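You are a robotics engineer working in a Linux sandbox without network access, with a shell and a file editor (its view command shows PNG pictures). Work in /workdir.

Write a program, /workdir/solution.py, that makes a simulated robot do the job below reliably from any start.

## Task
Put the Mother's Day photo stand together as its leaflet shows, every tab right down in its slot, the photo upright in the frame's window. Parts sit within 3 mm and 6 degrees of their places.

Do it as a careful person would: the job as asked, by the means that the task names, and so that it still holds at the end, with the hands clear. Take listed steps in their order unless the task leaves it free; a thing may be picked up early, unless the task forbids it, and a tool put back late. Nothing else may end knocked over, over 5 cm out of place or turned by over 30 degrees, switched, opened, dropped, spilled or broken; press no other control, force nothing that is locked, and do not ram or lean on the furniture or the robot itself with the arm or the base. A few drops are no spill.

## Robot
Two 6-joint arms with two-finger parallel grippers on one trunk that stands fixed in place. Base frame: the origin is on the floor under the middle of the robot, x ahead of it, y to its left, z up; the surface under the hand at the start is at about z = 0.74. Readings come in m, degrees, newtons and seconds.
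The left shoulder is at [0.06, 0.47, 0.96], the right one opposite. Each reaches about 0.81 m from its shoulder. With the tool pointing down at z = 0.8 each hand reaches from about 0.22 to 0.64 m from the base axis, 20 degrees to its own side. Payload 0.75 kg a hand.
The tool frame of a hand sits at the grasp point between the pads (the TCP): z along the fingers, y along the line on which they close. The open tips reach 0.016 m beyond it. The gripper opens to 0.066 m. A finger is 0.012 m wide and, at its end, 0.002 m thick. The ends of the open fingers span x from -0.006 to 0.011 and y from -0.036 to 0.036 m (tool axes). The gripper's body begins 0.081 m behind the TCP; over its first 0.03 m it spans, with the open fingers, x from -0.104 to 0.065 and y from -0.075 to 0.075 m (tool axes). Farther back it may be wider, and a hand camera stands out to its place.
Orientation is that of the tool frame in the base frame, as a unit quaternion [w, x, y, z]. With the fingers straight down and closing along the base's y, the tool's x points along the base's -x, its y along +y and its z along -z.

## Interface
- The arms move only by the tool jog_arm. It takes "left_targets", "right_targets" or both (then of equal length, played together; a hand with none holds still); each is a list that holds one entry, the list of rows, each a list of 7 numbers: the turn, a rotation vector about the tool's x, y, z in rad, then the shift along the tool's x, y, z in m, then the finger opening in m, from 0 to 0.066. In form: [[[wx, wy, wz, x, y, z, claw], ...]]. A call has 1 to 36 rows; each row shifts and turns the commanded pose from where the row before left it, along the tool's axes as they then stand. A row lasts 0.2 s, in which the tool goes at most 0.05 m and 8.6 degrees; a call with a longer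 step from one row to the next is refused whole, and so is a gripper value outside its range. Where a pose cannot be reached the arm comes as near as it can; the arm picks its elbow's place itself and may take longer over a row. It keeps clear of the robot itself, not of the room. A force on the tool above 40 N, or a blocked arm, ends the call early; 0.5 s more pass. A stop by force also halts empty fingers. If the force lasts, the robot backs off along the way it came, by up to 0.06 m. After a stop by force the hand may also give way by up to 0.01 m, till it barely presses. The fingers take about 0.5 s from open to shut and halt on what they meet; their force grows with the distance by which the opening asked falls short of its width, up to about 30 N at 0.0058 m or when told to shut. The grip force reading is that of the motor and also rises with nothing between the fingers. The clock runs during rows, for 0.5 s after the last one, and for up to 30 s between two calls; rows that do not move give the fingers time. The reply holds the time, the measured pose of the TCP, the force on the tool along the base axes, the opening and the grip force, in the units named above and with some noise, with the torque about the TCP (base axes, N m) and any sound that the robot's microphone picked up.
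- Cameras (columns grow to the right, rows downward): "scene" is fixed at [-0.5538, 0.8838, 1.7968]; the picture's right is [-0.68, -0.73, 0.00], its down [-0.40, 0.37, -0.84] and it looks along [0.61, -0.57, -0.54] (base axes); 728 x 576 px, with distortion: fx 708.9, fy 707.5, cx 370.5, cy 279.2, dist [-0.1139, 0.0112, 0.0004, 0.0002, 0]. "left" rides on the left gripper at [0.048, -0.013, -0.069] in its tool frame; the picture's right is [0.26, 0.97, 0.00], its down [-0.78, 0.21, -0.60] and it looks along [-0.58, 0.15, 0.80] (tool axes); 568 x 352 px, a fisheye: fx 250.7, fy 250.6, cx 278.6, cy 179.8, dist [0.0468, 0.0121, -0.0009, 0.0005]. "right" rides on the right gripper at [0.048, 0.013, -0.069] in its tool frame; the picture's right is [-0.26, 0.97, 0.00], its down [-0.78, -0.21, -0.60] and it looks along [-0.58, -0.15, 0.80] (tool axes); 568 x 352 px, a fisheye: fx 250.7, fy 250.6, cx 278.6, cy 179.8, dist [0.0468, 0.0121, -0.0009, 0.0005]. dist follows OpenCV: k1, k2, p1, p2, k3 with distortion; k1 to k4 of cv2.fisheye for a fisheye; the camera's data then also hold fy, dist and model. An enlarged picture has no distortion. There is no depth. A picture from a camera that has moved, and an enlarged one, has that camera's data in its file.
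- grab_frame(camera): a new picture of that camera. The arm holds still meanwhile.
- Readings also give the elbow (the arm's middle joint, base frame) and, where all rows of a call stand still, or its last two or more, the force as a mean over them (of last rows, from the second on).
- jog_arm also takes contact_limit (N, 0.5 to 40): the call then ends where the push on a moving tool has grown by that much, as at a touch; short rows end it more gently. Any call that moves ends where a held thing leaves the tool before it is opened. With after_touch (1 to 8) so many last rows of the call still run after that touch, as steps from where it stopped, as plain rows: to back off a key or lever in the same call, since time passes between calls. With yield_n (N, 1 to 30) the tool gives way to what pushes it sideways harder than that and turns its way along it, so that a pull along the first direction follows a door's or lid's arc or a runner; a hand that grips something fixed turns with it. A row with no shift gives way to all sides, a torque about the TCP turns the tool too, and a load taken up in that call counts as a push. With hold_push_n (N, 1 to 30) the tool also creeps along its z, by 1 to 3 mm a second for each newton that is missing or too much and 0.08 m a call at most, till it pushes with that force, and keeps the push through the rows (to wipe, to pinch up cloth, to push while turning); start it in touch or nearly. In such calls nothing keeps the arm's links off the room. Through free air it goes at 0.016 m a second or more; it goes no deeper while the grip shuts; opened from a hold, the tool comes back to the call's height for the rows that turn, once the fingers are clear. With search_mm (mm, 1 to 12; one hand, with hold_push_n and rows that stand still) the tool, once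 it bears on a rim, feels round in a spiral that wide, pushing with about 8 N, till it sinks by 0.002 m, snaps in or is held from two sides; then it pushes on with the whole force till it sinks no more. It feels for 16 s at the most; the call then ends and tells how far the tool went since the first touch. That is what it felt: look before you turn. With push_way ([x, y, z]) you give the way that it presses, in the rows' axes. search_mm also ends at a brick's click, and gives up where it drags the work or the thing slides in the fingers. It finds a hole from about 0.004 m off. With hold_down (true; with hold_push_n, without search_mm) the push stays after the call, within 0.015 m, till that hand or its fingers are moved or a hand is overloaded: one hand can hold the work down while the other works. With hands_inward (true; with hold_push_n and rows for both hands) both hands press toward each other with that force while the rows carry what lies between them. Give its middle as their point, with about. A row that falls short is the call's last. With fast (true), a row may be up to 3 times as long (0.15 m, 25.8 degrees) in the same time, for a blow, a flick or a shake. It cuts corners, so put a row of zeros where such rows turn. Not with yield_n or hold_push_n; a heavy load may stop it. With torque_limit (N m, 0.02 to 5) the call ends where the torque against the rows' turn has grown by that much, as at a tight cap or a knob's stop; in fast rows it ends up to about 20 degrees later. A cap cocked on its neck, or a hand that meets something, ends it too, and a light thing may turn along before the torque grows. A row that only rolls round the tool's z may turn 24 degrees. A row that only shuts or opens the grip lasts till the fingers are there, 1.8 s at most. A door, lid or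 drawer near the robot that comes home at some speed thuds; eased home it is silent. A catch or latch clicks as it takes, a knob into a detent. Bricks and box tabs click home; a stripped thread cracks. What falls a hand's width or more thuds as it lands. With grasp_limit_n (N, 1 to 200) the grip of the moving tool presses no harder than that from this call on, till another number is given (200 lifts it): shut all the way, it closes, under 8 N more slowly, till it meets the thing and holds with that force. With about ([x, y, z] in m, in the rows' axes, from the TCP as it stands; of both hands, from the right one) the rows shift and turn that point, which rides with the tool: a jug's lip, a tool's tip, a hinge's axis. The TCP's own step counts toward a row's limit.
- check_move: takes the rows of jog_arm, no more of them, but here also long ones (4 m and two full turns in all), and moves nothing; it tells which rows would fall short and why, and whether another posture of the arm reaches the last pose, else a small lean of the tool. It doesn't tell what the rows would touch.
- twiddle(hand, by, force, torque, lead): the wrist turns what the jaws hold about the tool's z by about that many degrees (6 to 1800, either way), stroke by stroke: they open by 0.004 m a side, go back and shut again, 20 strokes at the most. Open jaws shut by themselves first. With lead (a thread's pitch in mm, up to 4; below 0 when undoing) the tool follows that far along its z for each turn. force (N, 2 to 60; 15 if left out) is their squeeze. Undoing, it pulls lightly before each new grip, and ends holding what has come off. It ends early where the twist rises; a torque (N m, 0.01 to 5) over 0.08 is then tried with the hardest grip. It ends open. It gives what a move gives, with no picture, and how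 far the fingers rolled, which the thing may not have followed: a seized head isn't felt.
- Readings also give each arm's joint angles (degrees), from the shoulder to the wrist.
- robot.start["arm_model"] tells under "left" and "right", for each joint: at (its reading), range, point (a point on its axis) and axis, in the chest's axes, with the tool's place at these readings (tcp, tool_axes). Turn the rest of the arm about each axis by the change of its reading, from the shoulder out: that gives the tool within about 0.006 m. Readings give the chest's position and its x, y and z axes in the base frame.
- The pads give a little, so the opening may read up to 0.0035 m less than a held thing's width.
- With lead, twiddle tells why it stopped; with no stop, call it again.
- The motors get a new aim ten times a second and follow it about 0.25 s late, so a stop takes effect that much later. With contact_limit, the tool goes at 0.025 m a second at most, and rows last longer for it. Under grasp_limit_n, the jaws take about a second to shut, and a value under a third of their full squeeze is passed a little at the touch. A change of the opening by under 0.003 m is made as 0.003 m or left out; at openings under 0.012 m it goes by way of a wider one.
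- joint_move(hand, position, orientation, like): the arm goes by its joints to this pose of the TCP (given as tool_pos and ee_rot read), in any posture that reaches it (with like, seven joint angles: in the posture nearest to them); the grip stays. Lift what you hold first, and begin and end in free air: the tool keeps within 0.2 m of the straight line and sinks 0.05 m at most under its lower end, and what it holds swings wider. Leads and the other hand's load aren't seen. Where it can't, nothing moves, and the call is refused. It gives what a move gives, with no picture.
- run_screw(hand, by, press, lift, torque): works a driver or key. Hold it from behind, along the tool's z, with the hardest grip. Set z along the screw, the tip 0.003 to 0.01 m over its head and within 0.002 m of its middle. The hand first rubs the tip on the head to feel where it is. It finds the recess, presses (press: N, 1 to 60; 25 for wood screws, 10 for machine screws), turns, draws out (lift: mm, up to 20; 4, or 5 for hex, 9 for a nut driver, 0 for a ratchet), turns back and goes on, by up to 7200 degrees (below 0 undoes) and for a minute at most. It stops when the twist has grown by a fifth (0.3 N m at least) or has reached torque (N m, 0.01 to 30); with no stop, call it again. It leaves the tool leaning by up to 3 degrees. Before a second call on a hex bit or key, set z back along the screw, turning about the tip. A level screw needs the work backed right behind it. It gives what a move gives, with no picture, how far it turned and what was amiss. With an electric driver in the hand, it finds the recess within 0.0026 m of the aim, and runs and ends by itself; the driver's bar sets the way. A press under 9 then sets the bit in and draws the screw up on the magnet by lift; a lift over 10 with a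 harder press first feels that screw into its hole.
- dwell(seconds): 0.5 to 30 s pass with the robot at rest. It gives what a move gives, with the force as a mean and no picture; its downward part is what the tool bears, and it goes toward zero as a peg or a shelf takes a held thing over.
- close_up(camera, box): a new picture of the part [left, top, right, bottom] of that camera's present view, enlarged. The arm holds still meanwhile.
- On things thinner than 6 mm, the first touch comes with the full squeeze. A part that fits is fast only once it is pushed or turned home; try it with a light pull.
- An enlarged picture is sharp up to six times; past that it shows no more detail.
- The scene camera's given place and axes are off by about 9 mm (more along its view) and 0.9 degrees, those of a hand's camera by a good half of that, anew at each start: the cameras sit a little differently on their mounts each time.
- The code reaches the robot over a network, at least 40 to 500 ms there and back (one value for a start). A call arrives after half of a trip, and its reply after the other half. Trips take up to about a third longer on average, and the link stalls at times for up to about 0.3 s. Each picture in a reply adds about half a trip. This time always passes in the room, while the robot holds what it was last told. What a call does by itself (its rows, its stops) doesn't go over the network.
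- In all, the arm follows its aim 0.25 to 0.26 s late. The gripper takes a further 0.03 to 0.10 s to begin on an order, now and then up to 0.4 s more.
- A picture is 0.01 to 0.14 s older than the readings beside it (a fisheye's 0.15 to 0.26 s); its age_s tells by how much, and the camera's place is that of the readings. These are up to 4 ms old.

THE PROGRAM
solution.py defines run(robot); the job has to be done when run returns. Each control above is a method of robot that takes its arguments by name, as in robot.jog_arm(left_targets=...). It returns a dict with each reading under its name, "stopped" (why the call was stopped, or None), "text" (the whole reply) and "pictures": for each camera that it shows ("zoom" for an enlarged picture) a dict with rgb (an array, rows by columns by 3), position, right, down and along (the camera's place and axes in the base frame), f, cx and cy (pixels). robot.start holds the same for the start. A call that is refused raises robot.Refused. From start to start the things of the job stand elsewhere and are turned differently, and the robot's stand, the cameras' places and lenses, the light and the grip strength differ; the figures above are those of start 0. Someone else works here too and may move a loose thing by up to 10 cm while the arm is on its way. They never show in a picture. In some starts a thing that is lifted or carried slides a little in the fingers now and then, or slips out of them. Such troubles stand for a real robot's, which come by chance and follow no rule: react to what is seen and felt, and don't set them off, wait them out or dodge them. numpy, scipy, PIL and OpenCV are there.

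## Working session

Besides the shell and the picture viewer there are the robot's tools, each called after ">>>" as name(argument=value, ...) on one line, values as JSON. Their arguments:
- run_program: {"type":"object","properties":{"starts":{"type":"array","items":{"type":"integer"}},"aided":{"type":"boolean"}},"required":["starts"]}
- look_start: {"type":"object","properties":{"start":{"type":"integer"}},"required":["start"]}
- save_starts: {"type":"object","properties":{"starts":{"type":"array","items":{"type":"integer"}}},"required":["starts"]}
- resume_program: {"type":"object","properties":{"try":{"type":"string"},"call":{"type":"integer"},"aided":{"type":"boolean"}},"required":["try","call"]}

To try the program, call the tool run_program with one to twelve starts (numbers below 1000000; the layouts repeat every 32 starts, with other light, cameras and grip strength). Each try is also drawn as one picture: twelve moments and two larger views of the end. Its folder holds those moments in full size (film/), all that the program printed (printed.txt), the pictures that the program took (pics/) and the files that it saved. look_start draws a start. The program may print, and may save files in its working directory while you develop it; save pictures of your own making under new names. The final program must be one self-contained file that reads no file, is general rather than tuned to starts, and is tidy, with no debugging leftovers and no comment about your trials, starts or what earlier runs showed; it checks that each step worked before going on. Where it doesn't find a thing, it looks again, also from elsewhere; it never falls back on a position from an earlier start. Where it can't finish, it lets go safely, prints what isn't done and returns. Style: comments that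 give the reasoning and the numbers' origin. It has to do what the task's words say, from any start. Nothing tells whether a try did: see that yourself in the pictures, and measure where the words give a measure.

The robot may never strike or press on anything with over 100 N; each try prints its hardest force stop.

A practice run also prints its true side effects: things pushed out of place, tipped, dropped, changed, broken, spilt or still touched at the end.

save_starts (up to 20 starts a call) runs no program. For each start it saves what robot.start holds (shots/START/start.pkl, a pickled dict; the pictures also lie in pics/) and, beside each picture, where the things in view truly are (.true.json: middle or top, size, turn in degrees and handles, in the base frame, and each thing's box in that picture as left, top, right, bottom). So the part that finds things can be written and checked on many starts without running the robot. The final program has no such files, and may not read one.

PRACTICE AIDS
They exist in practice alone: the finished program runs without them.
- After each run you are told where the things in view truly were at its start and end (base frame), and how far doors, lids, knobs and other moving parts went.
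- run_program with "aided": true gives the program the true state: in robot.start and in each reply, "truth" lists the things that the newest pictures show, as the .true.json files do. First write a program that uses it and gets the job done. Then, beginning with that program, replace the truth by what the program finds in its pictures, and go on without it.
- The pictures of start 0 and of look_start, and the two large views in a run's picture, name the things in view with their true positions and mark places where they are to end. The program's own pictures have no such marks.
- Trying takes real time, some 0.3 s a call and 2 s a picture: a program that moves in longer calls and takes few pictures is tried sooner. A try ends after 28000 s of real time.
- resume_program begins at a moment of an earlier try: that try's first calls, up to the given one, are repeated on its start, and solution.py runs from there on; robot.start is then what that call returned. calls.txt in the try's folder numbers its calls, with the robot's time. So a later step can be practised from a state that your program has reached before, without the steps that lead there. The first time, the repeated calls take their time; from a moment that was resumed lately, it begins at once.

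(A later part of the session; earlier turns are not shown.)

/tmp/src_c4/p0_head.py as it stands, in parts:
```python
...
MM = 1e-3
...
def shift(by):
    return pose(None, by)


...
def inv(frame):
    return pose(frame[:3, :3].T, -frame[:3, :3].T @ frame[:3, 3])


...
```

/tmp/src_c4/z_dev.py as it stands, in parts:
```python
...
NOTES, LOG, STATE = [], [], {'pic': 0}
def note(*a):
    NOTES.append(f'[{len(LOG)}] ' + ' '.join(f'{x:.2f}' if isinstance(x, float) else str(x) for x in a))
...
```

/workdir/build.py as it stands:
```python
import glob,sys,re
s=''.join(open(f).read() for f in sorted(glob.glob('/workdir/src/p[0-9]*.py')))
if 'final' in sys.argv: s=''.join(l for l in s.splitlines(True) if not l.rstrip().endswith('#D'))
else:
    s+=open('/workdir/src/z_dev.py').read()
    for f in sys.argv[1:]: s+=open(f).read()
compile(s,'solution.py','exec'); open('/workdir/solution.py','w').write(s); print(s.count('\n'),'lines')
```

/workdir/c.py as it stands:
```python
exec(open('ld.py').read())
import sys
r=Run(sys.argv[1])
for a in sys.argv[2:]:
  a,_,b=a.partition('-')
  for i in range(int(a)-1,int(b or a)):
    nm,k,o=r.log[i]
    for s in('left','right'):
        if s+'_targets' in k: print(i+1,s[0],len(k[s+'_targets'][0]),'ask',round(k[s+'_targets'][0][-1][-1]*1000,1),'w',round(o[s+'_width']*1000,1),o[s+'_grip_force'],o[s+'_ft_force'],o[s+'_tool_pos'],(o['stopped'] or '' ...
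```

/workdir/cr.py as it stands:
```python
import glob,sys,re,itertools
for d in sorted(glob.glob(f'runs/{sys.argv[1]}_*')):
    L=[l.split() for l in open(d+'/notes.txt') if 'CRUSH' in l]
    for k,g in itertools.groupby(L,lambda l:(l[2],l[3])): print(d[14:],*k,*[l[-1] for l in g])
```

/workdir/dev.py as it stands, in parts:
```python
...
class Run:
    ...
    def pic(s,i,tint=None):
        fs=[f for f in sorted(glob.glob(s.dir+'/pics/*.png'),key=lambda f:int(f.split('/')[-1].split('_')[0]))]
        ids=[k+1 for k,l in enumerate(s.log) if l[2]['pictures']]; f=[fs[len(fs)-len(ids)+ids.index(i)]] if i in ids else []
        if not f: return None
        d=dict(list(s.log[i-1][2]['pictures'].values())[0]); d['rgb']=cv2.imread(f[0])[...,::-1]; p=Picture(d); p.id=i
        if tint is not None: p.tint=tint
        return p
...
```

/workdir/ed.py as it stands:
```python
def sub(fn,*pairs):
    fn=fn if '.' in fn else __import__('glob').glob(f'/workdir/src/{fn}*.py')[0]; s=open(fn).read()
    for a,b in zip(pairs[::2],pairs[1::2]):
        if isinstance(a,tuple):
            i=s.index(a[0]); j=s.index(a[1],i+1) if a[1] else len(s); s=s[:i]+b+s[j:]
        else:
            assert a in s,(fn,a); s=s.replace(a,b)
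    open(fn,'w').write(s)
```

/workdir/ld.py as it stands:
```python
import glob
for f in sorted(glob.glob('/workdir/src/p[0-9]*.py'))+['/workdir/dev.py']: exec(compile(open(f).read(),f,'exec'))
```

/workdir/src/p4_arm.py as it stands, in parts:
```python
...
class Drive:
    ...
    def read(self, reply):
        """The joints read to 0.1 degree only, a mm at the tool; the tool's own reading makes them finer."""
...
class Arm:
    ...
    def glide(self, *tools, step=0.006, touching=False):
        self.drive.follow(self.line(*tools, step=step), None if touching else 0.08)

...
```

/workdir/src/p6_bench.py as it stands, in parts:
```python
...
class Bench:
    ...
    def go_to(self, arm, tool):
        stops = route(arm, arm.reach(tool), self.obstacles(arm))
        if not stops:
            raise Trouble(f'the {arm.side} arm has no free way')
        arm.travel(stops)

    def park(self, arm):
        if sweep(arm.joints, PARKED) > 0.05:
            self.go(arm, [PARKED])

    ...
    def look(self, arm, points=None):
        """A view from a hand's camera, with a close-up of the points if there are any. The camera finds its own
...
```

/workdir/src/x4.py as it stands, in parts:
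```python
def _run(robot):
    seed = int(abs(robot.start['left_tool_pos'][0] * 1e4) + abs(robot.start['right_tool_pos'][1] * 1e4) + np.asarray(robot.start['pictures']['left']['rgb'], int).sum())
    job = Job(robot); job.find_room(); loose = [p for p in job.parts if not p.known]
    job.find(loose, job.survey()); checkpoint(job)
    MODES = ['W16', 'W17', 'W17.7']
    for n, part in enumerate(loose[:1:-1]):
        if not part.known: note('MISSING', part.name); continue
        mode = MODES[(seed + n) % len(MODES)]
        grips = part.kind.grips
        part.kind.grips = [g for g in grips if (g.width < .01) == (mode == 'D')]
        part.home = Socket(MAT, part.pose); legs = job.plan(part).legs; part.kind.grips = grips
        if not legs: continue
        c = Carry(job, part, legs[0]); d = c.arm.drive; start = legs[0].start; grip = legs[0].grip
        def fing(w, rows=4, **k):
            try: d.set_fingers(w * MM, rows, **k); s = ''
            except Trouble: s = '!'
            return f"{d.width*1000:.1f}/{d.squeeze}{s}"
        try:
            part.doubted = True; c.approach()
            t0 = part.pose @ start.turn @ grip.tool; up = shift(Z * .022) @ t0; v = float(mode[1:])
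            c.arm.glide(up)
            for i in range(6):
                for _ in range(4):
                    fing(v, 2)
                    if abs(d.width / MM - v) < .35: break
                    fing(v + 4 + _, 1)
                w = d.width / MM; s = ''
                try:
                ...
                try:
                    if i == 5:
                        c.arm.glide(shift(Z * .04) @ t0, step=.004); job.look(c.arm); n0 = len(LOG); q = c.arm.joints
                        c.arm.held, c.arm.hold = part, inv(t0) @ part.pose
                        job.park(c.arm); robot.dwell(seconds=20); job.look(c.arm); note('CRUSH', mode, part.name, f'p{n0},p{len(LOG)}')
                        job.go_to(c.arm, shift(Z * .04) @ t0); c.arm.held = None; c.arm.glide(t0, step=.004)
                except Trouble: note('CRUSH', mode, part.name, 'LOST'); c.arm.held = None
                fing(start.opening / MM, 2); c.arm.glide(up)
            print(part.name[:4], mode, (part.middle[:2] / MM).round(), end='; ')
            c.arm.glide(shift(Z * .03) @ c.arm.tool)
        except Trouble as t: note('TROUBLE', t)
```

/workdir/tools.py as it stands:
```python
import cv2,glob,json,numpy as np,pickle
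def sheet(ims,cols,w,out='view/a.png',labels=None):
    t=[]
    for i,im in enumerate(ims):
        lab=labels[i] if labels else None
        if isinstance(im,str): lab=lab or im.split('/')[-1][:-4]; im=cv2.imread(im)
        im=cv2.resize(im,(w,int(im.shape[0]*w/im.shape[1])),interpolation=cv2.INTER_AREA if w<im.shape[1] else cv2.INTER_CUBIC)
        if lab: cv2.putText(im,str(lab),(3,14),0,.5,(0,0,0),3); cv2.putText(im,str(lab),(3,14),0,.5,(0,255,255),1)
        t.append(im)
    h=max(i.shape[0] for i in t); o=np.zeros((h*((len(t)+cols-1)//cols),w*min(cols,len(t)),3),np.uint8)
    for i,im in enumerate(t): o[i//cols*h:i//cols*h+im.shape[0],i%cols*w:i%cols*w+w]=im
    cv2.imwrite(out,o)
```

>>> run_program(starts=[0,7,13,32,56,57], aided=true)

```text
start 0: the program ran to its end; ended at 655 s after 248 calls; force stops 0; side effects: stand rose1 broken; stand rose2 broken; picture: runs/023_start0/film.png
truly, at the start (base frame, m): pocket frame middle [0.587, 0.259, 0.831], turned -90.0 degrees; mounted photo middle [0.504, 0.259, 0.81], turned -90.0 degrees; heart crest middle [0.417, 0.259, 0.779], turned -90.0 degrees; sloping strut middle [0.571, -0.341, 0.799], turned -90.0 degrees; navy dress form middle [0.587, -0.241, 0.84], turned -90.0 degrees; little sun hat middle [0.399, -0.004, 0.757], turned -91.0 degrees; letter m middle [0.497, -0.206, 0.772], turned -90.0 degrees; letter o middle [0.497, -0.336, 0.773], turned -90.0 degrees; letter m middle [0.497, -0.271, 0.772], turned -90.0 degrees; matchbox planter middle [0.342, -0.16, 0.763], turned 150.0 degrees; short paper rose middle [0.538, -0.162, 0.758], turned 113.0 degrees; short paper rose middle [0.363, -0.051, 0.758], turned 59.0 degrees; tall paper rose middle [0.376, -0.331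, 0.755], turned -25.0 degrees; photo stand project board middle [0.462, -0.006, 0.753], turned -90.0 degrees; slotted base middle [0.502, -0.006, 0.759], turned -90.0 degrees
truly, at the end (base frame, m): pocket frame middle [0.587, 0.259, 0.831], turned -90.0 degrees; mounted photo middle [0.501, 0.259, 0.81], turned -90.0 degrees; heart crest middle [0.417, 0.259, 0.779], turned -90.0 degrees; sloping strut middle [0.571, -0.341, 0.799], turned -90.0 degrees; navy dress form middle [0.587, -0.241, 0.84], turned -90.0 degrees; little sun hat middle [0.399, -0.004, 0.757], turned -91.0 degrees; letter m middle [0.497, -0.206, 0.772], turned -90.0 degrees; letter o middle [0.497, -0.336, 0.773], turned -90.0 degrees; letter m middle [0.497, -0.271, 0.772], turned -90.0 degrees; matchbox planter middle [0.342, -0.16, 0.763], turned 150.0 degrees; short paper rose middle [0.539, -0.162, 0.758], turned 115.0 degrees; short paper rose middle [0.362, -0.053, 0.757], turned 65.0 degrees; tall paper rose middle [0.37, -0.329, 0.753], turned -14.0 degrees; photo stand project board middle [0.462, -0.006, 0.753], turned -90.0 degrees; slotted base middle [0.502, -0.006, 0.759], turned -90.0 degrees; photo stand leaflet middle [0.789, -0.055, 0.873], turned -84.0 degrees
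tall W17 [-125. -324.]; seco W17.7 [  36. -156.]; firs W16 [-139.  -45.]; 248 calls 546 s, cpu 44

start 7: the program ran to its end; ended at 627 s after 243 calls; force stops 0; side effects: stand rose1 broken; stand rose2 broken; picture: runs/023_start7/film.png
truly, at the start (base frame, m): pocket frame middle [0.537, 0.209, 0.831], turned -90.0 degrees; mounted photo middle [0.454, 0.209, 0.81], turned -90.0 degrees; heart crest middle [0.367, 0.209, 0.779], turned -90.0 degrees; sloping strut middle [0.521, -0.391, 0.799], turned -90.0 degrees; navy dress form middle [0.537, -0.291, 0.84], turned -90.0 degrees; little sun hat middle [0.335, -0.196, 0.757], turned -158.0 degrees; letter m middle [0.447, -0.256, 0.772], turned -90.0 degrees; letter o middle [0.447, -0.386, 0.773], turned -90.0 degrees; letter m middle [0.447, -0.321, 0.772], turned -90.0 degrees; matchbox planter middle [0.289, -0.118, 0.763], turned 47.0 degrees; short paper rose middle [0.337, -0.43, 0.758], turned -89.0 degrees; short paper rose middle [0.312, -0.287, 0.758], turned 121.0 degrees; tall paper rose middle [0.319, -0.34, 0.755], turned -31.0 degrees; photo stand project board middle [0.412, -0.056, 0.753], turned -90.0 degrees; slotted base middle [0.452, -0.056, 0.759], turned -90.0 degrees
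truly, at the end (base frame, m): pocket frame middle [0.537, 0.209, 0.831], turned -90.0 degrees; mounted photo middle [0.454, 0.209, 0.81], turned -90.0 degrees; heart crest middle [0.367, 0.209, 0.779], turned -90.0 degrees; sloping strut middle [0.521, -0.391, 0.799], turned -90.0 degrees; navy dress form middle [0.537, -0.291, 0.84], turned -90.0 degrees; little sun hat middle [0.335, -0.196, 0.757], turned -158.0 degrees; letter m middle [0.447, -0.256, 0.772], turned -90.0 degrees; letter o middle [0.447, -0.386, 0.773], turned -90.0 degrees; letter m middle [0.447, -0.321, 0.772], turned -90.0 degrees; matchbox planter middle [0.289, -0.118, 0.763], turned 47.0 degrees; short paper rose middle [0.337, -0.43, 0.758], turned -92.0 degrees; short paper rose middle [0.311, -0.281, 0.756], turned 112.0 degrees; tall paper rose middle [0.322, -0.341, 0.756], turned -33.0 degrees; photo stand project board middle [0.412, -0.056, 0.753], turned -90.0 degrees; slotted base middle [0.452, -0.056, 0.759], turned -90.0 degrees; cardboard base middle [0.606, 0.465, 0.745], turned 90.0 degrees
tall W17 [-131. -281.]; seco W17.7 [-112. -374.]; firs W16 [-140. -231.]; 243 calls 500 s, cpu 43

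start 13: the program ran to its end; ended at 572 s after 209 calls; force stops 1, the hardest at 69 N; side effects: stand rose0 broken; stand rose2 broken; picture: runs/023_start13/film.png
truly, at the start (base frame, m): pocket frame middle [0.587, 0.259, 0.831], turned -90.0 degrees; mounted photo middle [0.504, 0.259, 0.81], turned -90.0 degrees; heart crest middle [0.417, 0.259, 0.779], turned -90.0 degrees; sloping strut middle [0.571, -0.341, 0.799], turned -90.0 degrees; navy dress form middle [0.587, -0.241, 0.84], turned -90.0 degrees; little sun hat middle [0.284, -0.156, 0.755], turned 104.0 degrees; letter m middle [0.497, -0.206, 0.772], turned -90.0 degrees; letter o middle [0.497, -0.336, 0.773], turned -90.0 degrees; letter m middle [0.497, -0.271, 0.772], turned -90.0 degrees; matchbox planter middle [0.366, 0.199, 0.763], turned 179.0 degrees; short paper rose middle [0.45, -0.374, 0.758], turned -89.0 degrees; short paper rose middle [0.471, -0.168, 0.758], turned -179.0 degrees; tall paper rose middle [0.386, -0.348, 0.755], turned 29.0 degrees; photo stand project board middle [0.462, -0.006, 0.753], turned -90.0 degrees; slotted base middle [0.502, -0.006, 0.759], turned -90.0 degrees; photo stand leaflet middle [0.767, 0.015, 0.873], turned -91.0 degrees
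truly, at the end (base frame, m): pocket frame middle [0.587, 0.259, 0.831], turned -90.0 degrees; mounted photo middle [0.504, 0.259, 0.81], turned -90.0 degrees; heart crest middle [0.417, 0.259, 0.779], turned -90.0 degrees; sloping strut middle [0.571, -0.341, 0.799], turned -90.0 degrees; navy dress form middle [0.587, -0.241, 0.84], turned -90.0 degrees; little sun hat middle [0.284, -0.156, 0.755], turned 104.0 degrees; letter m middle [0.497, -0.206, 0.772], turned -90.0 degrees; letter o middle [0.497, -0.336, 0.773], turned -90.0 degrees; letter m middle [0.497, -0.271, 0.772], turned -90.0 degrees; matchbox planter middle [0.366, 0.199, 0.763], turned 179.0 degrees; short paper rose middle [0.456, -0.4, 0.748], turned 105.0 degrees; short paper rose middle [0.469, -0.17, 0.757], turned 175.0 degrees; tall paper rose middle [0.387, -0.343, 0.755], turned 39.0 degrees; photo stand project board middle [0.462, -0.006, 0.753], turned -90.0 degrees; slotted base middle [0.502, -0.006, 0.759], turned -90.0 degrees; photo stand leaflet middle [0.767, 0.015, 0.873], turned -91.0 degrees
tall W17.7 [-116. -341.]; seco W16 [ -50. -368.]; firs W17 [ -31. -162.]; 209 calls 468 s, cpu 39

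start 32: the program ran to its end; ended at 641 s after 241 calls; force stops 0; side effects: stand rose1 broken; stand rose2 broken; picture: runs/023_start32/film.png
truly, at the start (base frame, m): pocket frame middle [0.587, 0.259, 0.831], turned -90.0 degrees; mounted photo middle [0.504, 0.259, 0.81], turned -90.0 degrees; heart crest middle [0.417, 0.259, 0.779], turned -90.0 degrees; sloping strut middle [0.571, -0.341, 0.799], turned -90.0 degrees; navy dress form middle [0.587, -0.241, 0.84], turned -90.0 degrees; little sun hat middle [0.399, -0.004, 0.757], turned -91.0 degrees; letter m middle [0.497, -0.206, 0.772], turned -90.0 degrees; letter o middle [0.497, -0.336, 0.773], turned -90.0 degrees; letter m middle [0.497, -0.271, 0.772], turned -90.0 degrees; matchbox planter middle [0.342, -0.16, 0.763], turned 150.0 degrees; short paper rose middle [0.538, -0.162, 0.758], turned 113.0 degrees; short paper rose middle [0.363, -0.051, 0.758], turned 59.0 degrees; tall paper rose middle [0.376, -0.331, 0.755], turned -25.0 degrees; photo stand project board middle [0.462, -0.006, 0.753], turned -90.0 degrees; slotted base middle [0.502, -0.006, 0.759], turned -90.0 degrees
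truly, at the end (base frame, m): pocket frame middle [0.587, 0.259, 0.831], turned -90.0 degrees; mounted photo middle [0.5, 0.259, 0.81], turned -90.0 degrees; heart crest middle [0.417, 0.259, 0.779], turned -90.0 degrees; sloping strut middle [0.571, -0.341, 0.799], turned -90.0 degrees; navy dress form middle [0.587, -0.241, 0.84], turned -90.0 degrees; little sun hat middle [0.399, -0.004, 0.757], turned -91.0 degrees; letter m middle [0.497, -0.206, 0.772], turned -90.0 degrees; letter o middle [0.497, -0.336, 0.773], turned -90.0 degrees; letter m middle [0.497, -0.271, 0.772], turned -90.0 degrees; matchbox planter middle [0.342, -0.16, 0.763], turned 150.0 degrees; short paper rose middle [0.538, -0.159, 0.758], turned 111.0 degrees; short paper rose middle [0.362, -0.049, 0.755], turned 50.0 degrees; tall paper rose middle [0.378, -0.331, 0.754], turned -30.0 degrees; photo stand project board middle [0.462, -0.006, 0.753], turned -90.0 degrees; slotted base middle [0.502, -0.006, 0.759], turned -90.0 degrees; photo stand leaflet middle [0.789, -0.055, 0.873], turned -84.0 degrees
tall W17 [-125. -323.]; seco W17.7 [  36. -156.]; firs W16 [-139.  -45.]; 241 calls 524 s, cpu 43

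start 56: the program ran to its end; ended at 642 s after 258 calls; force stops 0; side effects: stand rose0 broken; stand rose2 broken; picture: runs/023_start56/film.png
truly, at the start (base frame, m): pocket frame middle [0.587, 0.259, 0.831], turned -90.0 degrees; mounted photo middle [0.504, 0.259, 0.81], turned -90.0 degrees; heart crest middle [0.417, 0.259, 0.779], turned -90.0 degrees; sloping strut middle [0.571, -0.341, 0.799], turned -90.0 degrees; navy dress form middle [0.587, -0.241, 0.84], turned -90.0 degrees; little sun hat middle [0.361, 0.307, 0.757], turned -167.0 degrees; letter m middle [0.497, -0.206, 0.772], turned -90.0 degrees; letter o middle [0.497, -0.336, 0.773], turned -90.0 degrees; letter m middle [0.497, -0.271, 0.772], turned -90.0 degrees; matchbox planter middle [0.374, -0.023, 0.763], turned 51.0 degrees; short paper rose middle [0.299, -0.258, 0.758], turned 172.0 degrees; short paper rose middle [0.358, -0.232, 0.758], turned 146.0 degrees; tall paper rose middle [0.371, -0.324, 0.755], turned 18.0 degrees; photo stand project board middle [0.462, -0.006, 0.753], turned -90.0 degrees; slotted base middle [0.502, -0.006, 0.759], turned -90.0 degrees
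truly, at the end (base frame, m): pocket frame middle [0.587, 0.259, 0.831], turned -90.0 degrees; mounted photo middle [0.504, 0.259, 0.81], turned -90.0 degrees; heart crest middle [0.417, 0.259, 0.779], turned -90.0 degrees; sloping strut middle [0.571, -0.341, 0.799], turned -90.0 degrees; navy dress form middle [0.587, -0.241, 0.84], turned -90.0 degrees; little sun hat middle [0.361, 0.307, 0.757], turned -167.0 degrees; letter m middle [0.497, -0.206, 0.772], turned -90.0 degrees; letter o middle [0.497, -0.336, 0.773], turned -90.0 degrees; letter m middle [0.497, -0.271, 0.772], turned -90.0 degrees; matchbox planter middle [0.374, -0.023, 0.763], turned 52.0 degrees; short paper rose middle [0.336, -0.228, 0.758], turned -102.0 degrees; short paper rose middle [0.358, -0.232, 0.758], turned 146.0 degrees; tall paper rose middle [0.371, -0.322, 0.754], turned 21.0 degrees; photo stand project board middle [0.462, -0.006, 0.753], turned -90.0 degrees; slotted base middle [0.502, -0.006, 0.759], turned -90.0 degrees; cardboard base middle [0.631, 0.466, 0.745], turned 100.0 degrees
tall W16 [-131. -318.]; seco W17 [-203. -252.]; firs W17.7 [-144. -226.]; 258 calls 494 s, cpu 44

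start 57: the program ran to its end; ended at 567 s after 205 calls; force stops 0; side effects: stand rose0 broken; stand rose1 broken; stand rose2 broken; picture: runs/023_start57/film.png
truly, at the start (base frame, m): pocket frame middle [0.587, 0.259, 0.831], turned -90.0 degrees; mounted photo middle [0.504, 0.259, 0.81], turned -90.0 degrees; heart crest middle [0.417, 0.259, 0.779], turned -90.0 degrees; sloping strut middle [0.571, -0.341, 0.799], turned -90.0 degrees; navy dress form middle [0.587, -0.241, 0.84], turned -90.0 degrees; little sun hat middle [0.34, 0.142, 0.757], turned -117.0 degrees; letter m middle [0.497, -0.206, 0.772], turned -90.0 degrees; letter o middle [0.497, -0.336, 0.773], turned -90.0 degrees; letter m middle [0.497, -0.271, 0.772], turned -90.0 degrees; matchbox planter middle [0.405, 0.069, 0.763], turned -139.0 degrees; short paper rose middle [0.316, -0.142, 0.758], turned -28.0 degrees; short paper rose middle [0.314, -0.292, 0.758], turned 95.0 degrees; tall paper rose middle [0.451, -0.208, 0.755], turned 1.0 degrees; photo stand project board middle [0.462, -0.006, 0.753], turned -90.0 degrees; slotted base middle [0.502, -0.006, 0.759], turned -90.0 degrees
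truly, at the end (base frame, m): pocket frame middle [0.587, 0.259, 0.831], turned -90.0 degrees; mounted photo middle [0.504, 0.259, 0.81], turned -90.0 degrees; sloping strut middle [0.571, -0.341, 0.799], turned -90.0 degrees; navy dress form middle [0.587, -0.241, 0.84], turned -90.0 degrees; little sun hat middle [0.34, 0.142, 0.757], turned -117.0 degrees; letter m middle [0.497, -0.206, 0.772], turned -90.0 degrees; letter o middle [0.497, -0.336, 0.773], turned -90.0 degrees; letter m middle [0.497, -0.271, 0.772], turned -90.0 degrees; matchbox planter middle [0.405, 0.069, 0.763], turned -139.0 degrees; short paper rose middle [0.316, -0.141, 0.755], turned -28.0 degrees; short paper rose middle [0.32, -0.293, 0.757], turned 95.0 degrees; tall paper rose middle [0.453, -0.202, 0.753], turned -4.0 degrees; photo stand project board middle [0.462, -0.006, 0.753], turned -90.0 degrees; slotted base middle [0.502, -0.006, 0.759], turned -90.0 degrees; cardboard base middle [0.585, 0.493, 0.745], turned 98.0 degrees
tall W17.7 [ -51. -202.]; seco W16 [-188. -287.]; firs W17 [-186. -135.]; 205 calls 496 s, cpu 43
```

```bash
cd /workdir && python3 cr.py 023 | sort -k2,2; grep -h TROUBLE runs/023*/notes.txt
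```

```text
0 W16 first 16.3>17.0/2.1 16.0>16.6/2.7 15.7>16.6/2.7 22.4>22.4/0.0 22.4>22.4/0.0 22.4>22.4/0.1 p238,p242
13 W16 second 16.2>17.1/4.2 16.2>16.2/0.8 16.2>17.1/0.0 16.2>16.2/0.0 16.2>16.2/0.0 16.2>16.2/0.0 p128,p131
32 W16 first 16.1>16.4/0.0 16.1>15.9/0.5 15.9>16.1/0.7 16.1>16.1/0.4 16.1>16.4/1.3 22.6>22.6/0.0 p231,p235
56 W16 tall 16.0>15.6/0.1 22.6>22.6/0.1 22.6>22.6/0.1 22.6>22.6/0.0 22.6>22.6/0.1 22.6>22.6/0.1 p122,p125
57 W16 second 16.2>16.2/0.3 16.2>16.2/0.5 16.2>15.7/0.1 15.7>16.2/1.2 16.2>16.2/5.1 15.7>15.7/0.0 p127,p130
7 W16 first 16.2>16.2/3.3 16.2>16.5/0.8 15.7>16.2/1.8 16.2>16.8/0.3 15.7>16.2/0.8 16.2>16.5/1.0 p235,p238
0 W17 tall 17.0>17.0/0.1 17.0>17.3/0.9 17.3>17.3/0.1 17.3>17.3/0.0 17.3>17.3/0.1 17.3>17.3/0.5 p88,p91
13 W17 first 17.1>18.0/3.4 17.1>17.4/0.5 24.4>24.4/0.0 24.4>24.4/0.0 24.4>24.4/0.0 24.4>24.4/0.0 p199,p203
32 W17 tall 16.9>17.2/0.3 17.2>18.2/0.0 17.2>15.6/2.1 24.2>24.2/0.1 24.2>24.2/0.1 24.2>24.2/0.1 p110,p113
56 W17 second 16.7>13.3/17.9 17.3>17.3/0.2 17.3>17.3/0.1 17.3>17.3/0.0 17.3>17.3/0.1 17.3>17.3/0.0 p164,p168
57 W17 first 16.8>18.0/4.6 17.1>18.3/4.9 24.4>24.4/0.0 24.4>24.4/0.1 24.4>24.4/0.1 24.4>24.4/0.1 p197,p200
7 W17 tall 17.1>18.0/3.7 16.8>17.4/1.1 23.5>23.5/0.1 23.5>23.5/0.1 23.5>23.5/0.1 23.5>23.5/0.1 p116,p119
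0 W17.7 second 24.3>24.3/0.0 24.3>24.3/0.1 24.3>24.3/0.1 24.3>24.3/0.0 24.3>24.3/0.1 24.3>24.3/0.1 p172,p176
13 W17.7 tall 17.4>18.0/1.6 18.0>18.0/1.5 18.0>17.7/0.0! 17.7>17.7/0.1 17.7>17.4/0.1 17.4>16.8/0.1 p86,p89
32 W17.7 second 17.4>17.7/0.8 17.7>18.2/0.5 25.2>25.2/0.0 25.2>25.2/0.3 25.2>25.2/0.1 25.2>25.2/0.0 p180,p184
56 W17.7 first 24.5>24.5/0.0 24.5>24.5/0.0 24.5>24.5/0.0 24.5>24.5/0.1 24.5>24.5/0.1 24.5>24.5/0.0 p250,p253
57 W17.7 tall 18.0>17.7/0.1 17.7>18.0/0.8 18.0>18.3/0.4 17.4>17.7/1.2 17.7>18.0/1.5 18.0>18.0/0.0 p85,p88
7 W17.7 second 17.7>17.1/1.5 24.1>24.1/0.1 24.1>24.1/0.1 24.1>24.1/0.0 24.1>24.1/0.1 24.1>24.1/0.1 p193,p196
```

```bash
cd /workdir && grep -n -A1 "13.3/17.9" runs/023_start56/notes.txt; grep -h "  at" runs/023_start{56,0}/notes.txt | awk 'NR%6==1||NR%6==2' | cut -c1-150; n=$(grep "13.3/17.9" runs/023_start56/notes.txt | sed 's/\[\([0-9]*\)\].*/\1/'); python3 c.py 23.56 $((n-1))-$((n+5)) | cut -c1-130;  n=$(grep "6.3/27.0" runs/021_start25/notes.txt | sed 's/\[\([0-9]*\)\].*/\1/'); python3 c.py 21.25 $((n-3))-$((n+3)) | cut -c1-130; n=$(grep "14.8/19.1" runs/022_start7/notes.txt | sed 's/\[\([0-9]*\)\].*/\1/'); python3 c.py 22.7 $((n-2))-$((n+2)) | cut -c1-130; python3 - <<'E'
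import pickle
log=pickle.load(open('/workdir/runs/023_start13/log.pkl','rb'))[0]
print([list(o) for n,k,o in log if n=='grab_frame'][0])
for i,(n,k,o) in enumerate(log):
    if o['stopped']: print(i+1,o['stopped'][:150])
E
```

```text
152:[137] CRUSH W17 second short rose 16.7>13.3/17.9
153-[137]   at [ 0.22 -0.78  0.31 -4.06 -0.72 -4.88] [1.32 5.95 1.91] [-3.  -1.7  4.6]
[60]   at [ 0.7   0.19 -0.21  2.36 -0.98 -3.57] [ 0.39 -0.68  4.32] [-2.6 -0.8 13.4]
[72]   at [ 0.01 -0.15 -0.42 -0.67 -0.17 -0.79] [-0.26  0.89  0.49] [-2.3 -2.1  1.5]
[137]   at [ 0.22 -0.78  0.31 -4.06 -0.72 -4.88] [1.32 5.95 1.91] [-3.  -1.7  4.6]
[142]   at [ 0.09 -0.24  0.33  0.33  0.04  0.42] [-0.09 -0.5  -0.17] [0.9 0.8 0.7]
[188]   at [-0.13  0.45  0.01  1.31  1.26  2.22] [-1.92 -0.48 -2.07] [-0.8 -0.3  1.2]
[200]   at [-0.    0.31 -0.34  0.64  1.34  0.62] [-1.51  0.18 -0.52] [ 1.4 -0.1  2.4]
[61]   at [ 0.17 -0.11 -0.03  0.05 -1.33 -0.29] [ 1.2  -0.56  0.34] [1.5 0.2 1.6]
[66]   at [ 0.24  0.05  0.07 -0.54 -1.75 -3.51] [ 1.71 -0.12  3.56] [-1.6 -1.2 13.2]
[110]   at [-0.12  0.58  0.01  0.55 -0.48 -0.2 ] [-0.35 -0.65 -0.17] [-3.6 -2.8  2. ]
[122]   at [-0.25 -0.32 -0.02 -2.86  1.95 -0.24] [1.39 2.53 1.92] [-2.  -1.4  2.6]
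[190]   at [ 0.24  0.29 -0.09  1.52 -0.65 -6.64] [ 2.68 -0.81  6.24] [-1.9 -4.2  8.5]
[195]   at [ 0.83  0.22  0.11  1.79 -2.48 -6.26] [3.76 0.67 5.83] [1.2 1.4 5.7]
136 r 4 ask 17.0 w 16.7 0.0 [-2.0, -3.7, 1.6] [0.2957, -0.2193, 0.7768] 
137 r 9 ask 17.0 w 13.3 17.9 [-3.0, -1.7, 4.6] [0.2976, -0.212, 0.7633] 
138 r 2 ask 32.0 w 32.5 0.0 [-1.0, -1.6, 1.9] [0.2978, -0.2117, 0.7614] 
139 r 5 ask 32.0 w 32.5 0.0 [3.4, 3.6, -2.1] [0.2979, -0.2182, 0.7828] 
140 r 2 ask 17.0 w 17.3 0.1 [2.9, 4.0, -2.9] [0.2977, -0.2184, 0.7836] 
141 r 5 ask 17.0 w 17.3 0.0 [-1.8, -2.8, 1.4] [0.2973, -0.2149, 0.7765] 
142 r 9 ask 17.0 w 17.3 0.2 [0.9, 0.8, 0.7] [0.2962, -0.2185, 0.7611] 
87 r 2 ask 28.0 w 27.9 0.1 [0.4, 0.7, 0.4] [0.4516, -0.2419, 0.7698] 
88 r 4 ask 19.0 w 17.9 0.0 [-0.4, -0.4, 1.3] [0.452, -0.2419, 0.7698] 
89 r 4 ask 16.0 w 14.9 0.0 [-1.3, -0.4, -0.7] [0.4513, -0.2412, 0.7698] 
90 r 4 ask 13.0 w 6.3 27.0 [-1.6, -1.3, 0.1] [0.4516, -0.2415, 0.7698] stopped in row 3 (right hand): the held thing left the tool
91 r 2 ask 28.0 w 28.2 0.0 [1.8, 1.1, 0.5] [0.4523, -0.2414, 0.77] 
92 r 4 ask 18.0 w 18.1 0.1 [2.7, 0.4, -0.9] [0.4526, -0.2416, 0.77] 
93 r 4 ask 15.0 w 14.2 0.0 [0.4, 0.1, 0.7] [0.4524, -0.2411, 0.77] 
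84 r 4 ask 17.5 w 17.7 1.3 [1.0, 0.6, 0.9] [0.3236, -0.4322, 0.7664] stopped in row 4 (right hand): the held thing left the tool; 
85 r 2 ask 32.0 w 31.9 0.0 [-1.5, -0.6, 0.2] [0.3236, -0.4327, 0.7664] 
86 r 4 ask 17.5 w 14.8 19.1 [-0.9, 0.1, 0.2] [0.3242, -0.4327, 0.7663] stopped in row 4 (right hand): the held thing left the tool
87 r 2 ask 32.0 w 31.9 0.0 [-1.2, -0.6, -1.0] [0.324, -0.4331, 0.7665] 
88 r 4 ask 17.5 w 16.2 1.0 [-1.1, 0.9, -0.4] [0.3242, -0.4327, 0.7665] 
['stopped', 'text', 'taken', 'truth', 'pictures', 'wall']
69 stopped in row 8 (right hand): the force on the tool passed its limit at 69 N (the readings are from after the stop); the commanded pose is now the me
```

```bash
cd /workdir && awk -F'[][]' '$2>=200 && $2<=222' runs/020_start9/notes.txt | grep -v cam | cut -c1-140; grep -n "up:" runs/022_start{6,13,39}/notes.txt | cut -c1-90
```

```text
[200] shut 14.80 19.00 2.00
[211] views [ -0. 142. 105.] [-121.  120.   43.]
[211]    fit241 base 0.86 495 [-0.   -0.   -0.01  0.55 -1.    0.  ]
[211]    fit242 planter 0.73 587 [-0.12 -0.04  0.01 -0.65  0.82 -0.22]
[211]    fit243 planter 0.92 143 [-0.    0.   -0.    0.05  0.06 -0.1 ]
[211]    fit244 planter 0.98 217 [-0.02  0.02  0.02  0.71  0.85  0.19]
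[211]    fit245 first short rose 0.77 190 [ 0.26 -3.87 -0.62 -0.03 -0.57 -1.07]
[211] seen True [ 0.49 -3.69 -0.03  0.91 -0.01 12.66]
[213] near [0.7  0.05 4.16] peck [ 0.01  0.12 -0.11  0.16 -0.73 -2.53] [-2.3 -3.1  2.2]
[214]   sink [ 0.32 -0.08  0.06  0.5   0.47 -3.84] [-1.4 -1.2  2.6]
[215]   sink [-0.09  0.05 -0.05  0.7  -0.7  -7.37] [-3.1 -3.2  2.1]
[217] views [-121.  121.   43.]
[217]    fit247 base 0.97 297 [-0.   -0.    0.12 -0.1   1.76  0.  ]
[217]    fit248 planter 0.97 349 [ 0.24  0.01  0.26 -0.01  0.17 -0.02]
[217]    fit249 planter 0.98 244 [-0.    0.    0.    0.01  0.03 -0.04]
[217]    fit250 first short rose 0.73 71 [-0.53  0.55  1.07  0.08  0.12  1.01]
[217] seen True [ 0.69  0.88 -0.43  0.91 -1.39 -7.9 ]
[218]   sink [  0.15  -0.3    0.01   1.81  -1.08 -15.27] [-1.6 -1.9  1.7]
[218] IN first short rose 1
runs/022_start6/notes.txt:137:[73] CRUSH L18.5 tall rose up:17.7/0.1
runs/022_start6/notes.txt:151:[98] CRUSH E1 first short rose up:14.1/3.3
runs/022_start13/notes.txt:137:[72] CRUSH L18.5 tall rose up:18.8/0.1
runs/022_start13/notes.txt:150:[97] CRUSH P18.5 second short rose up:18.6/0.2
runs/022_start13/notes.txt:163:[122] CRUSH E1 first short rose up:18.6/1.1
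runs/022_start39/notes.txt:131:[78] CRUSH L17.5 tall rose up:17.7/0.0
runs/022_start39/notes.txt:144:[103] CRUSH P17.5 second short rose up:16.8/1.5
runs/022_start39/notes.txt:157:[128] CRUSH E3 first short rose up:13.1/3.5
```

```bash
cd /workdir && cat > t9.py <<'E'
exec(open('ld.py').read())
r=Run('20.9'); ims=[r.pic(i).rgb[...,::-1].astype(np.uint8) for i in (208,211)]
for a,i in (('22.6',98),('22.13',122),('22.39',128),('22.39',103)):
    ims.append(Run(a).pic(i).rgb[90:270,190:370,::-1].astype(np.uint8))
sheet(ims,3,520)
E
python3 t9.py
```

```text
Traceback (most recent call last):
  File "/workdir/t9.py", line 2, in <module>
    r=Run('20.9'); ims=[r.pic(i).rgb[...,::-1].astype(np.uint8) for i in (208,211)]
                        ^^^^^^^^^^^^
AttributeError: 'NoneType' object has no attribute 'rgb'
```

View /workdir/view/a.png

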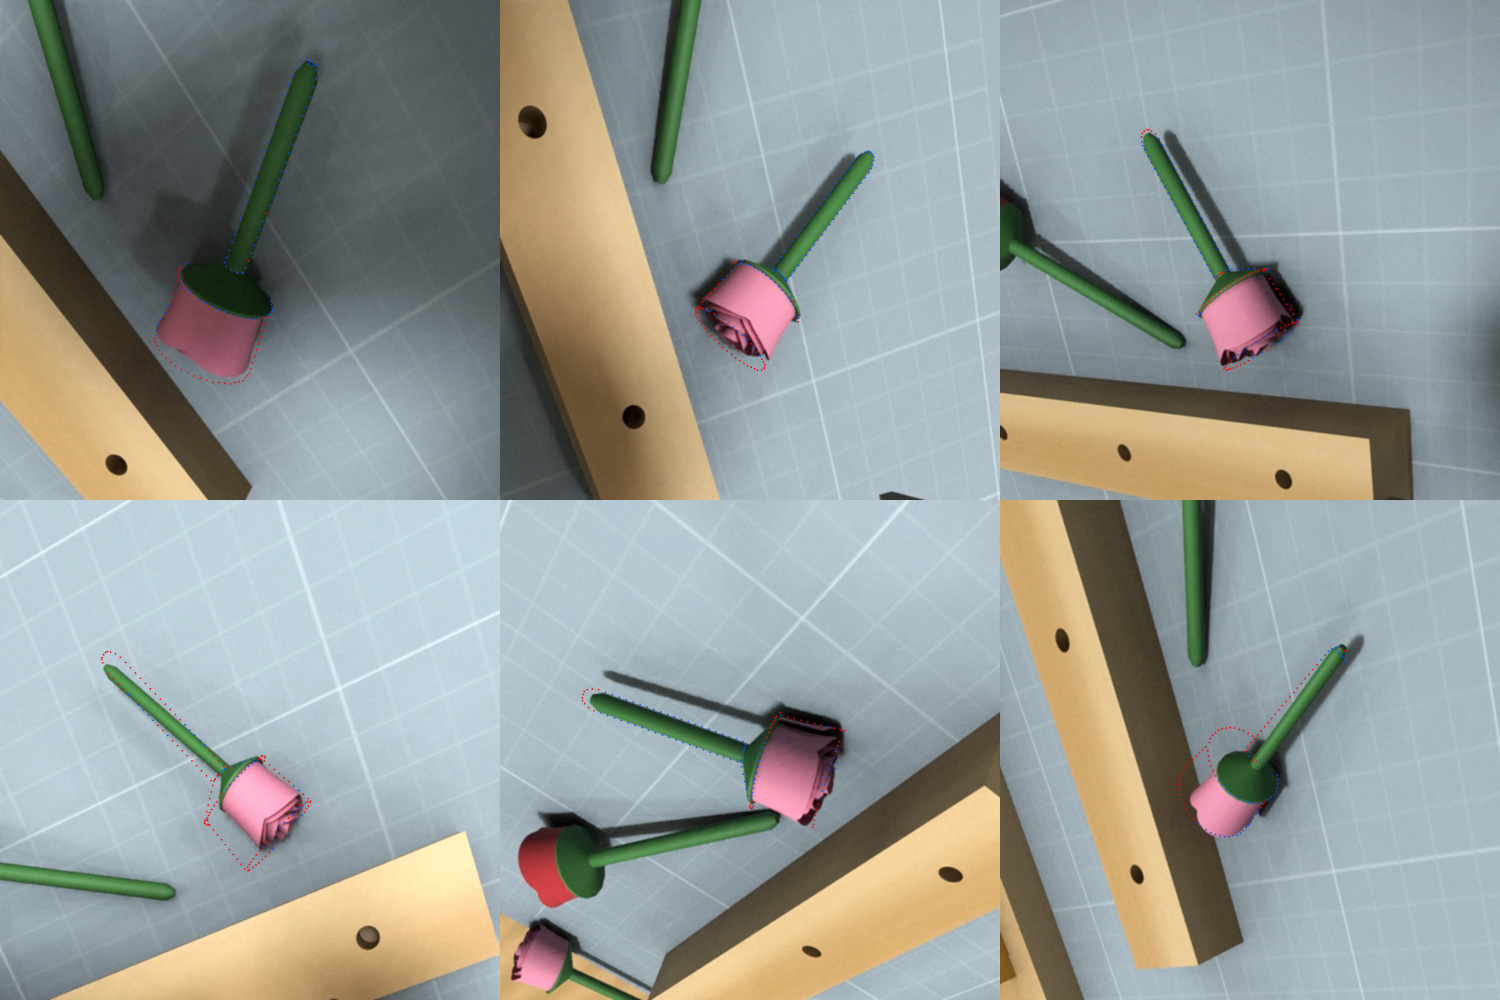

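```bash
cd /workdir && sed -n 78,95p dev.py; ls runs/020_start9/pics | wc -l; ls runs/020_start9/pics | sed -n '150,160p' | tr '\n' ' '; sed -n 205,212p runs/020_start9/calls.txt | cut -c1-60
```

```text
class Run:
    def __init__(s,n):
        n,_,st=str(n).partition('.'); s.dir=sorted(glob.glob(f'/workdir/runs/{int(n):03d}_*'+('start'+st if st else '')))[0]; s.log,s.fits,s.moves=pickle.load(open(s.dir+'/log.pkl','rb'))
    def pic(s,i,tint=None):
        fs=[f for f in sorted(glob.glob(s.dir+'/pics/*.png'),key=lambda f:int(f.split('/')[-1].split('_')[0]))]
        ids=[k+1 for k,l in enumerate(s.log) if l[2]['pictures']]; f=[fs[len(fs)-len(ids)+ids.index(i)]] if i in ids else []
        if not f: return None
        d=dict(list(s.log[i-1][2]['pictures'].values())[0]); d['rgb']=cv2.imread(f[0])[...,::-1]; p=Picture(d); p.id=i
        if tint is not None: p.tint=tint
        return p
    def args(s,k):
        f=s.fits[k]; B=lambda l:[Body(n,SHAPES[i],T) for n,i,T in l]
        views=[View([p for p in (s.pic(*x) for x in ps) if p],T,B(rp)) for ps,T,rp in f['views']]
        return views,B(f['targets']),B(f['others']),f['frame'],f['prior']
    def fit(s,k): return Fit(*s.args(k),*s.fits[k]['a'],**s.fits[k]['k'])
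    def show(s,k,zoom=False):
        f=s.fit(k); print(k,round(f.share,2),f.count,f.step/UNITS)
        return [draw(v,p,None,fit=f) for v in f.views for p in v.pictures if not(zoom and p.model)]
580
244_left.png 245_zoom.json 245_zoom.png 248_left.json 248_left.png 249_zoom.json 249_zoom.png 254_left.json 254_left.png 255_zoom.json 255_zoom.png 205 654.8 s jog_arm
206 655.0 s grab_frame
207 655.4 s close_up
208 663.8 s jog_arm
209 668.8 s jog_arm
210 669.0 s grab_frame
211 669.5 s close_up
212 671.9 s jog_arm
```

```bash
cd /workdir && sed -i 's/(208,211)/(207,211)/' t9.py && python3 t9.py
```

```text
(no output)
```

View /workdir/view/a.png

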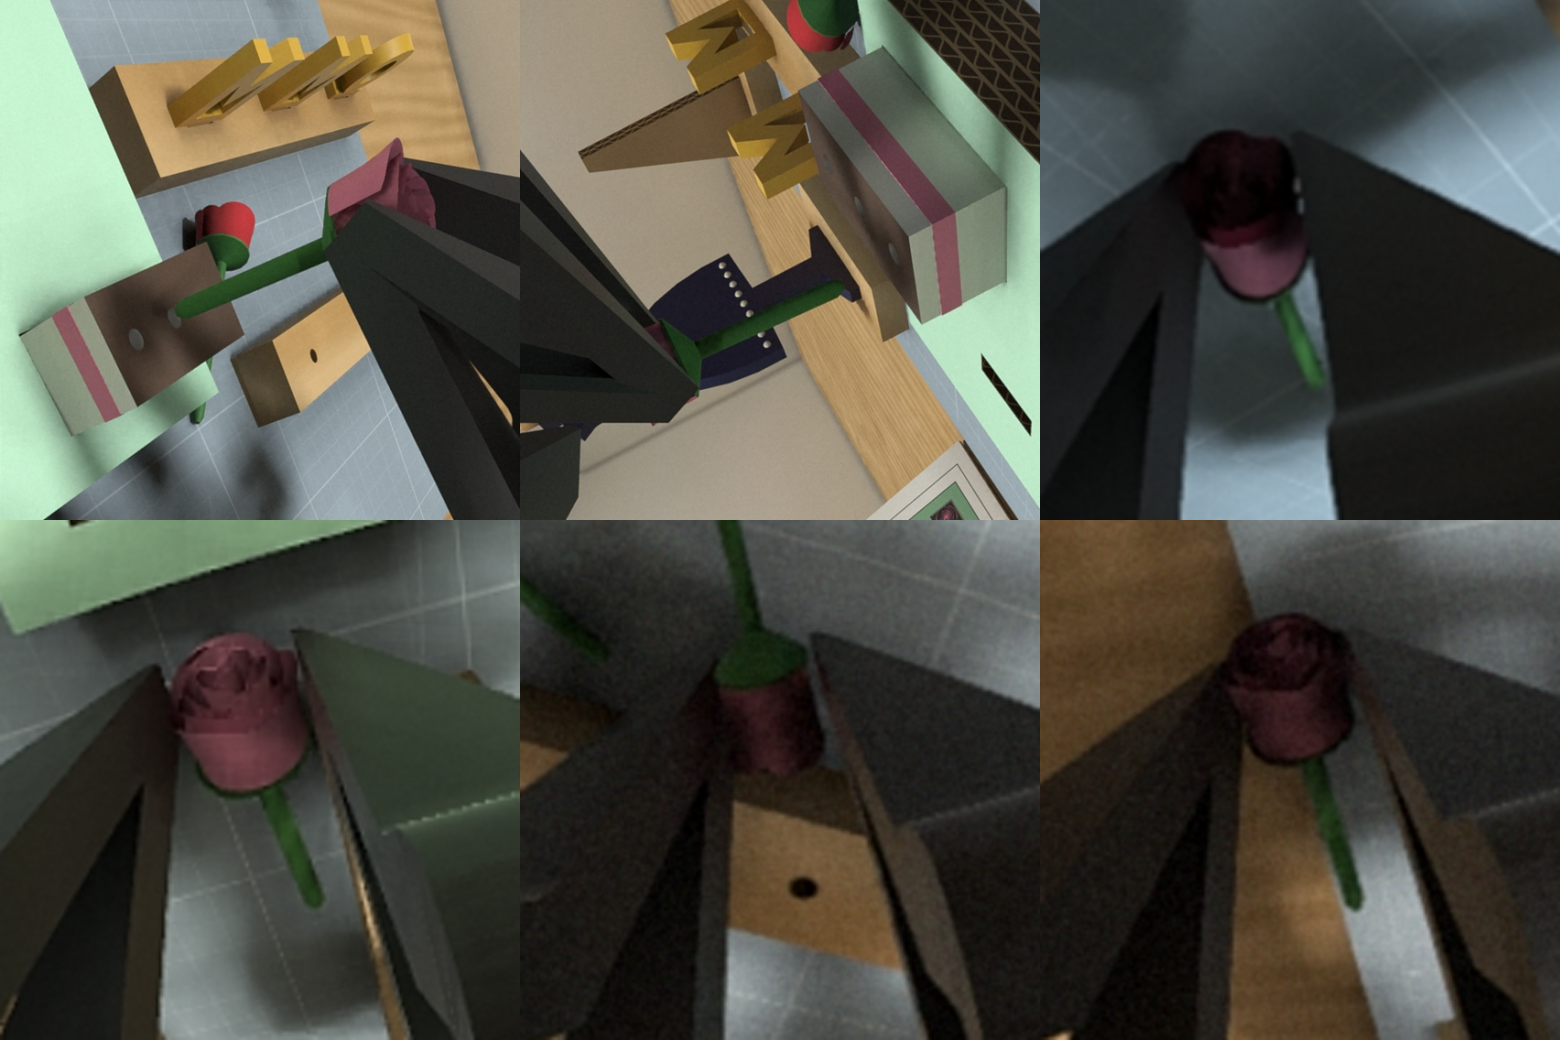

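```bash
cd /workdir
python3 - <<'E'
from ed import sub
sub('src/x4.py', ("    MODES =","    for n, part"), "    MODES = ['S19.3', 'S18.9', 'S18.5']\n",
("            t0 = part.pose","            print(part.name"), '''            t0 = part.pose @ start.turn @ grip.tool; v = float(mode[1:])
            for share in (0.6, 0): c.arm.glide(shift(start.away * share) @ t0)
            for i in range(10):
                if d.width < (v + 6.2) * MM and not i: fing(28, 1)
                a = fing(v + 3.1, 1)
                note('CRUSH', mode, part.name, a.split('/')[0][1:] + '>' + fing(v, 3))
            try:
                c.arm.glide(shift(Z * .04) @ t0, step=.004); job.look(c.arm); n0 = len(LOG); f0 = d.squeeze
                c.arm.held, c.arm.hold = part, inv(t0) @ part.pose
                job.park(c.arm); d.read(robot.dwell(seconds=20)); job.look(c.arm); note('CRUSH', mode, part.name, f'p{n0}:{f0},p{len(LOG)}:{d.width*1000:.1f}/{d.squeeze}')
                job.go_to(c.arm, shift(Z * .04) @ t0); c.arm.held = None; c.arm.glide(shift(Z * .002) @ t0, step=.004)
            except Trouble: note('CRUSH', mode, part.name, 'LOST'); c.arm.held = None
            fing(start.opening / MM, 2)
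''')
E
python3 build.py src/x4.py
```

```text
1970 lines
```

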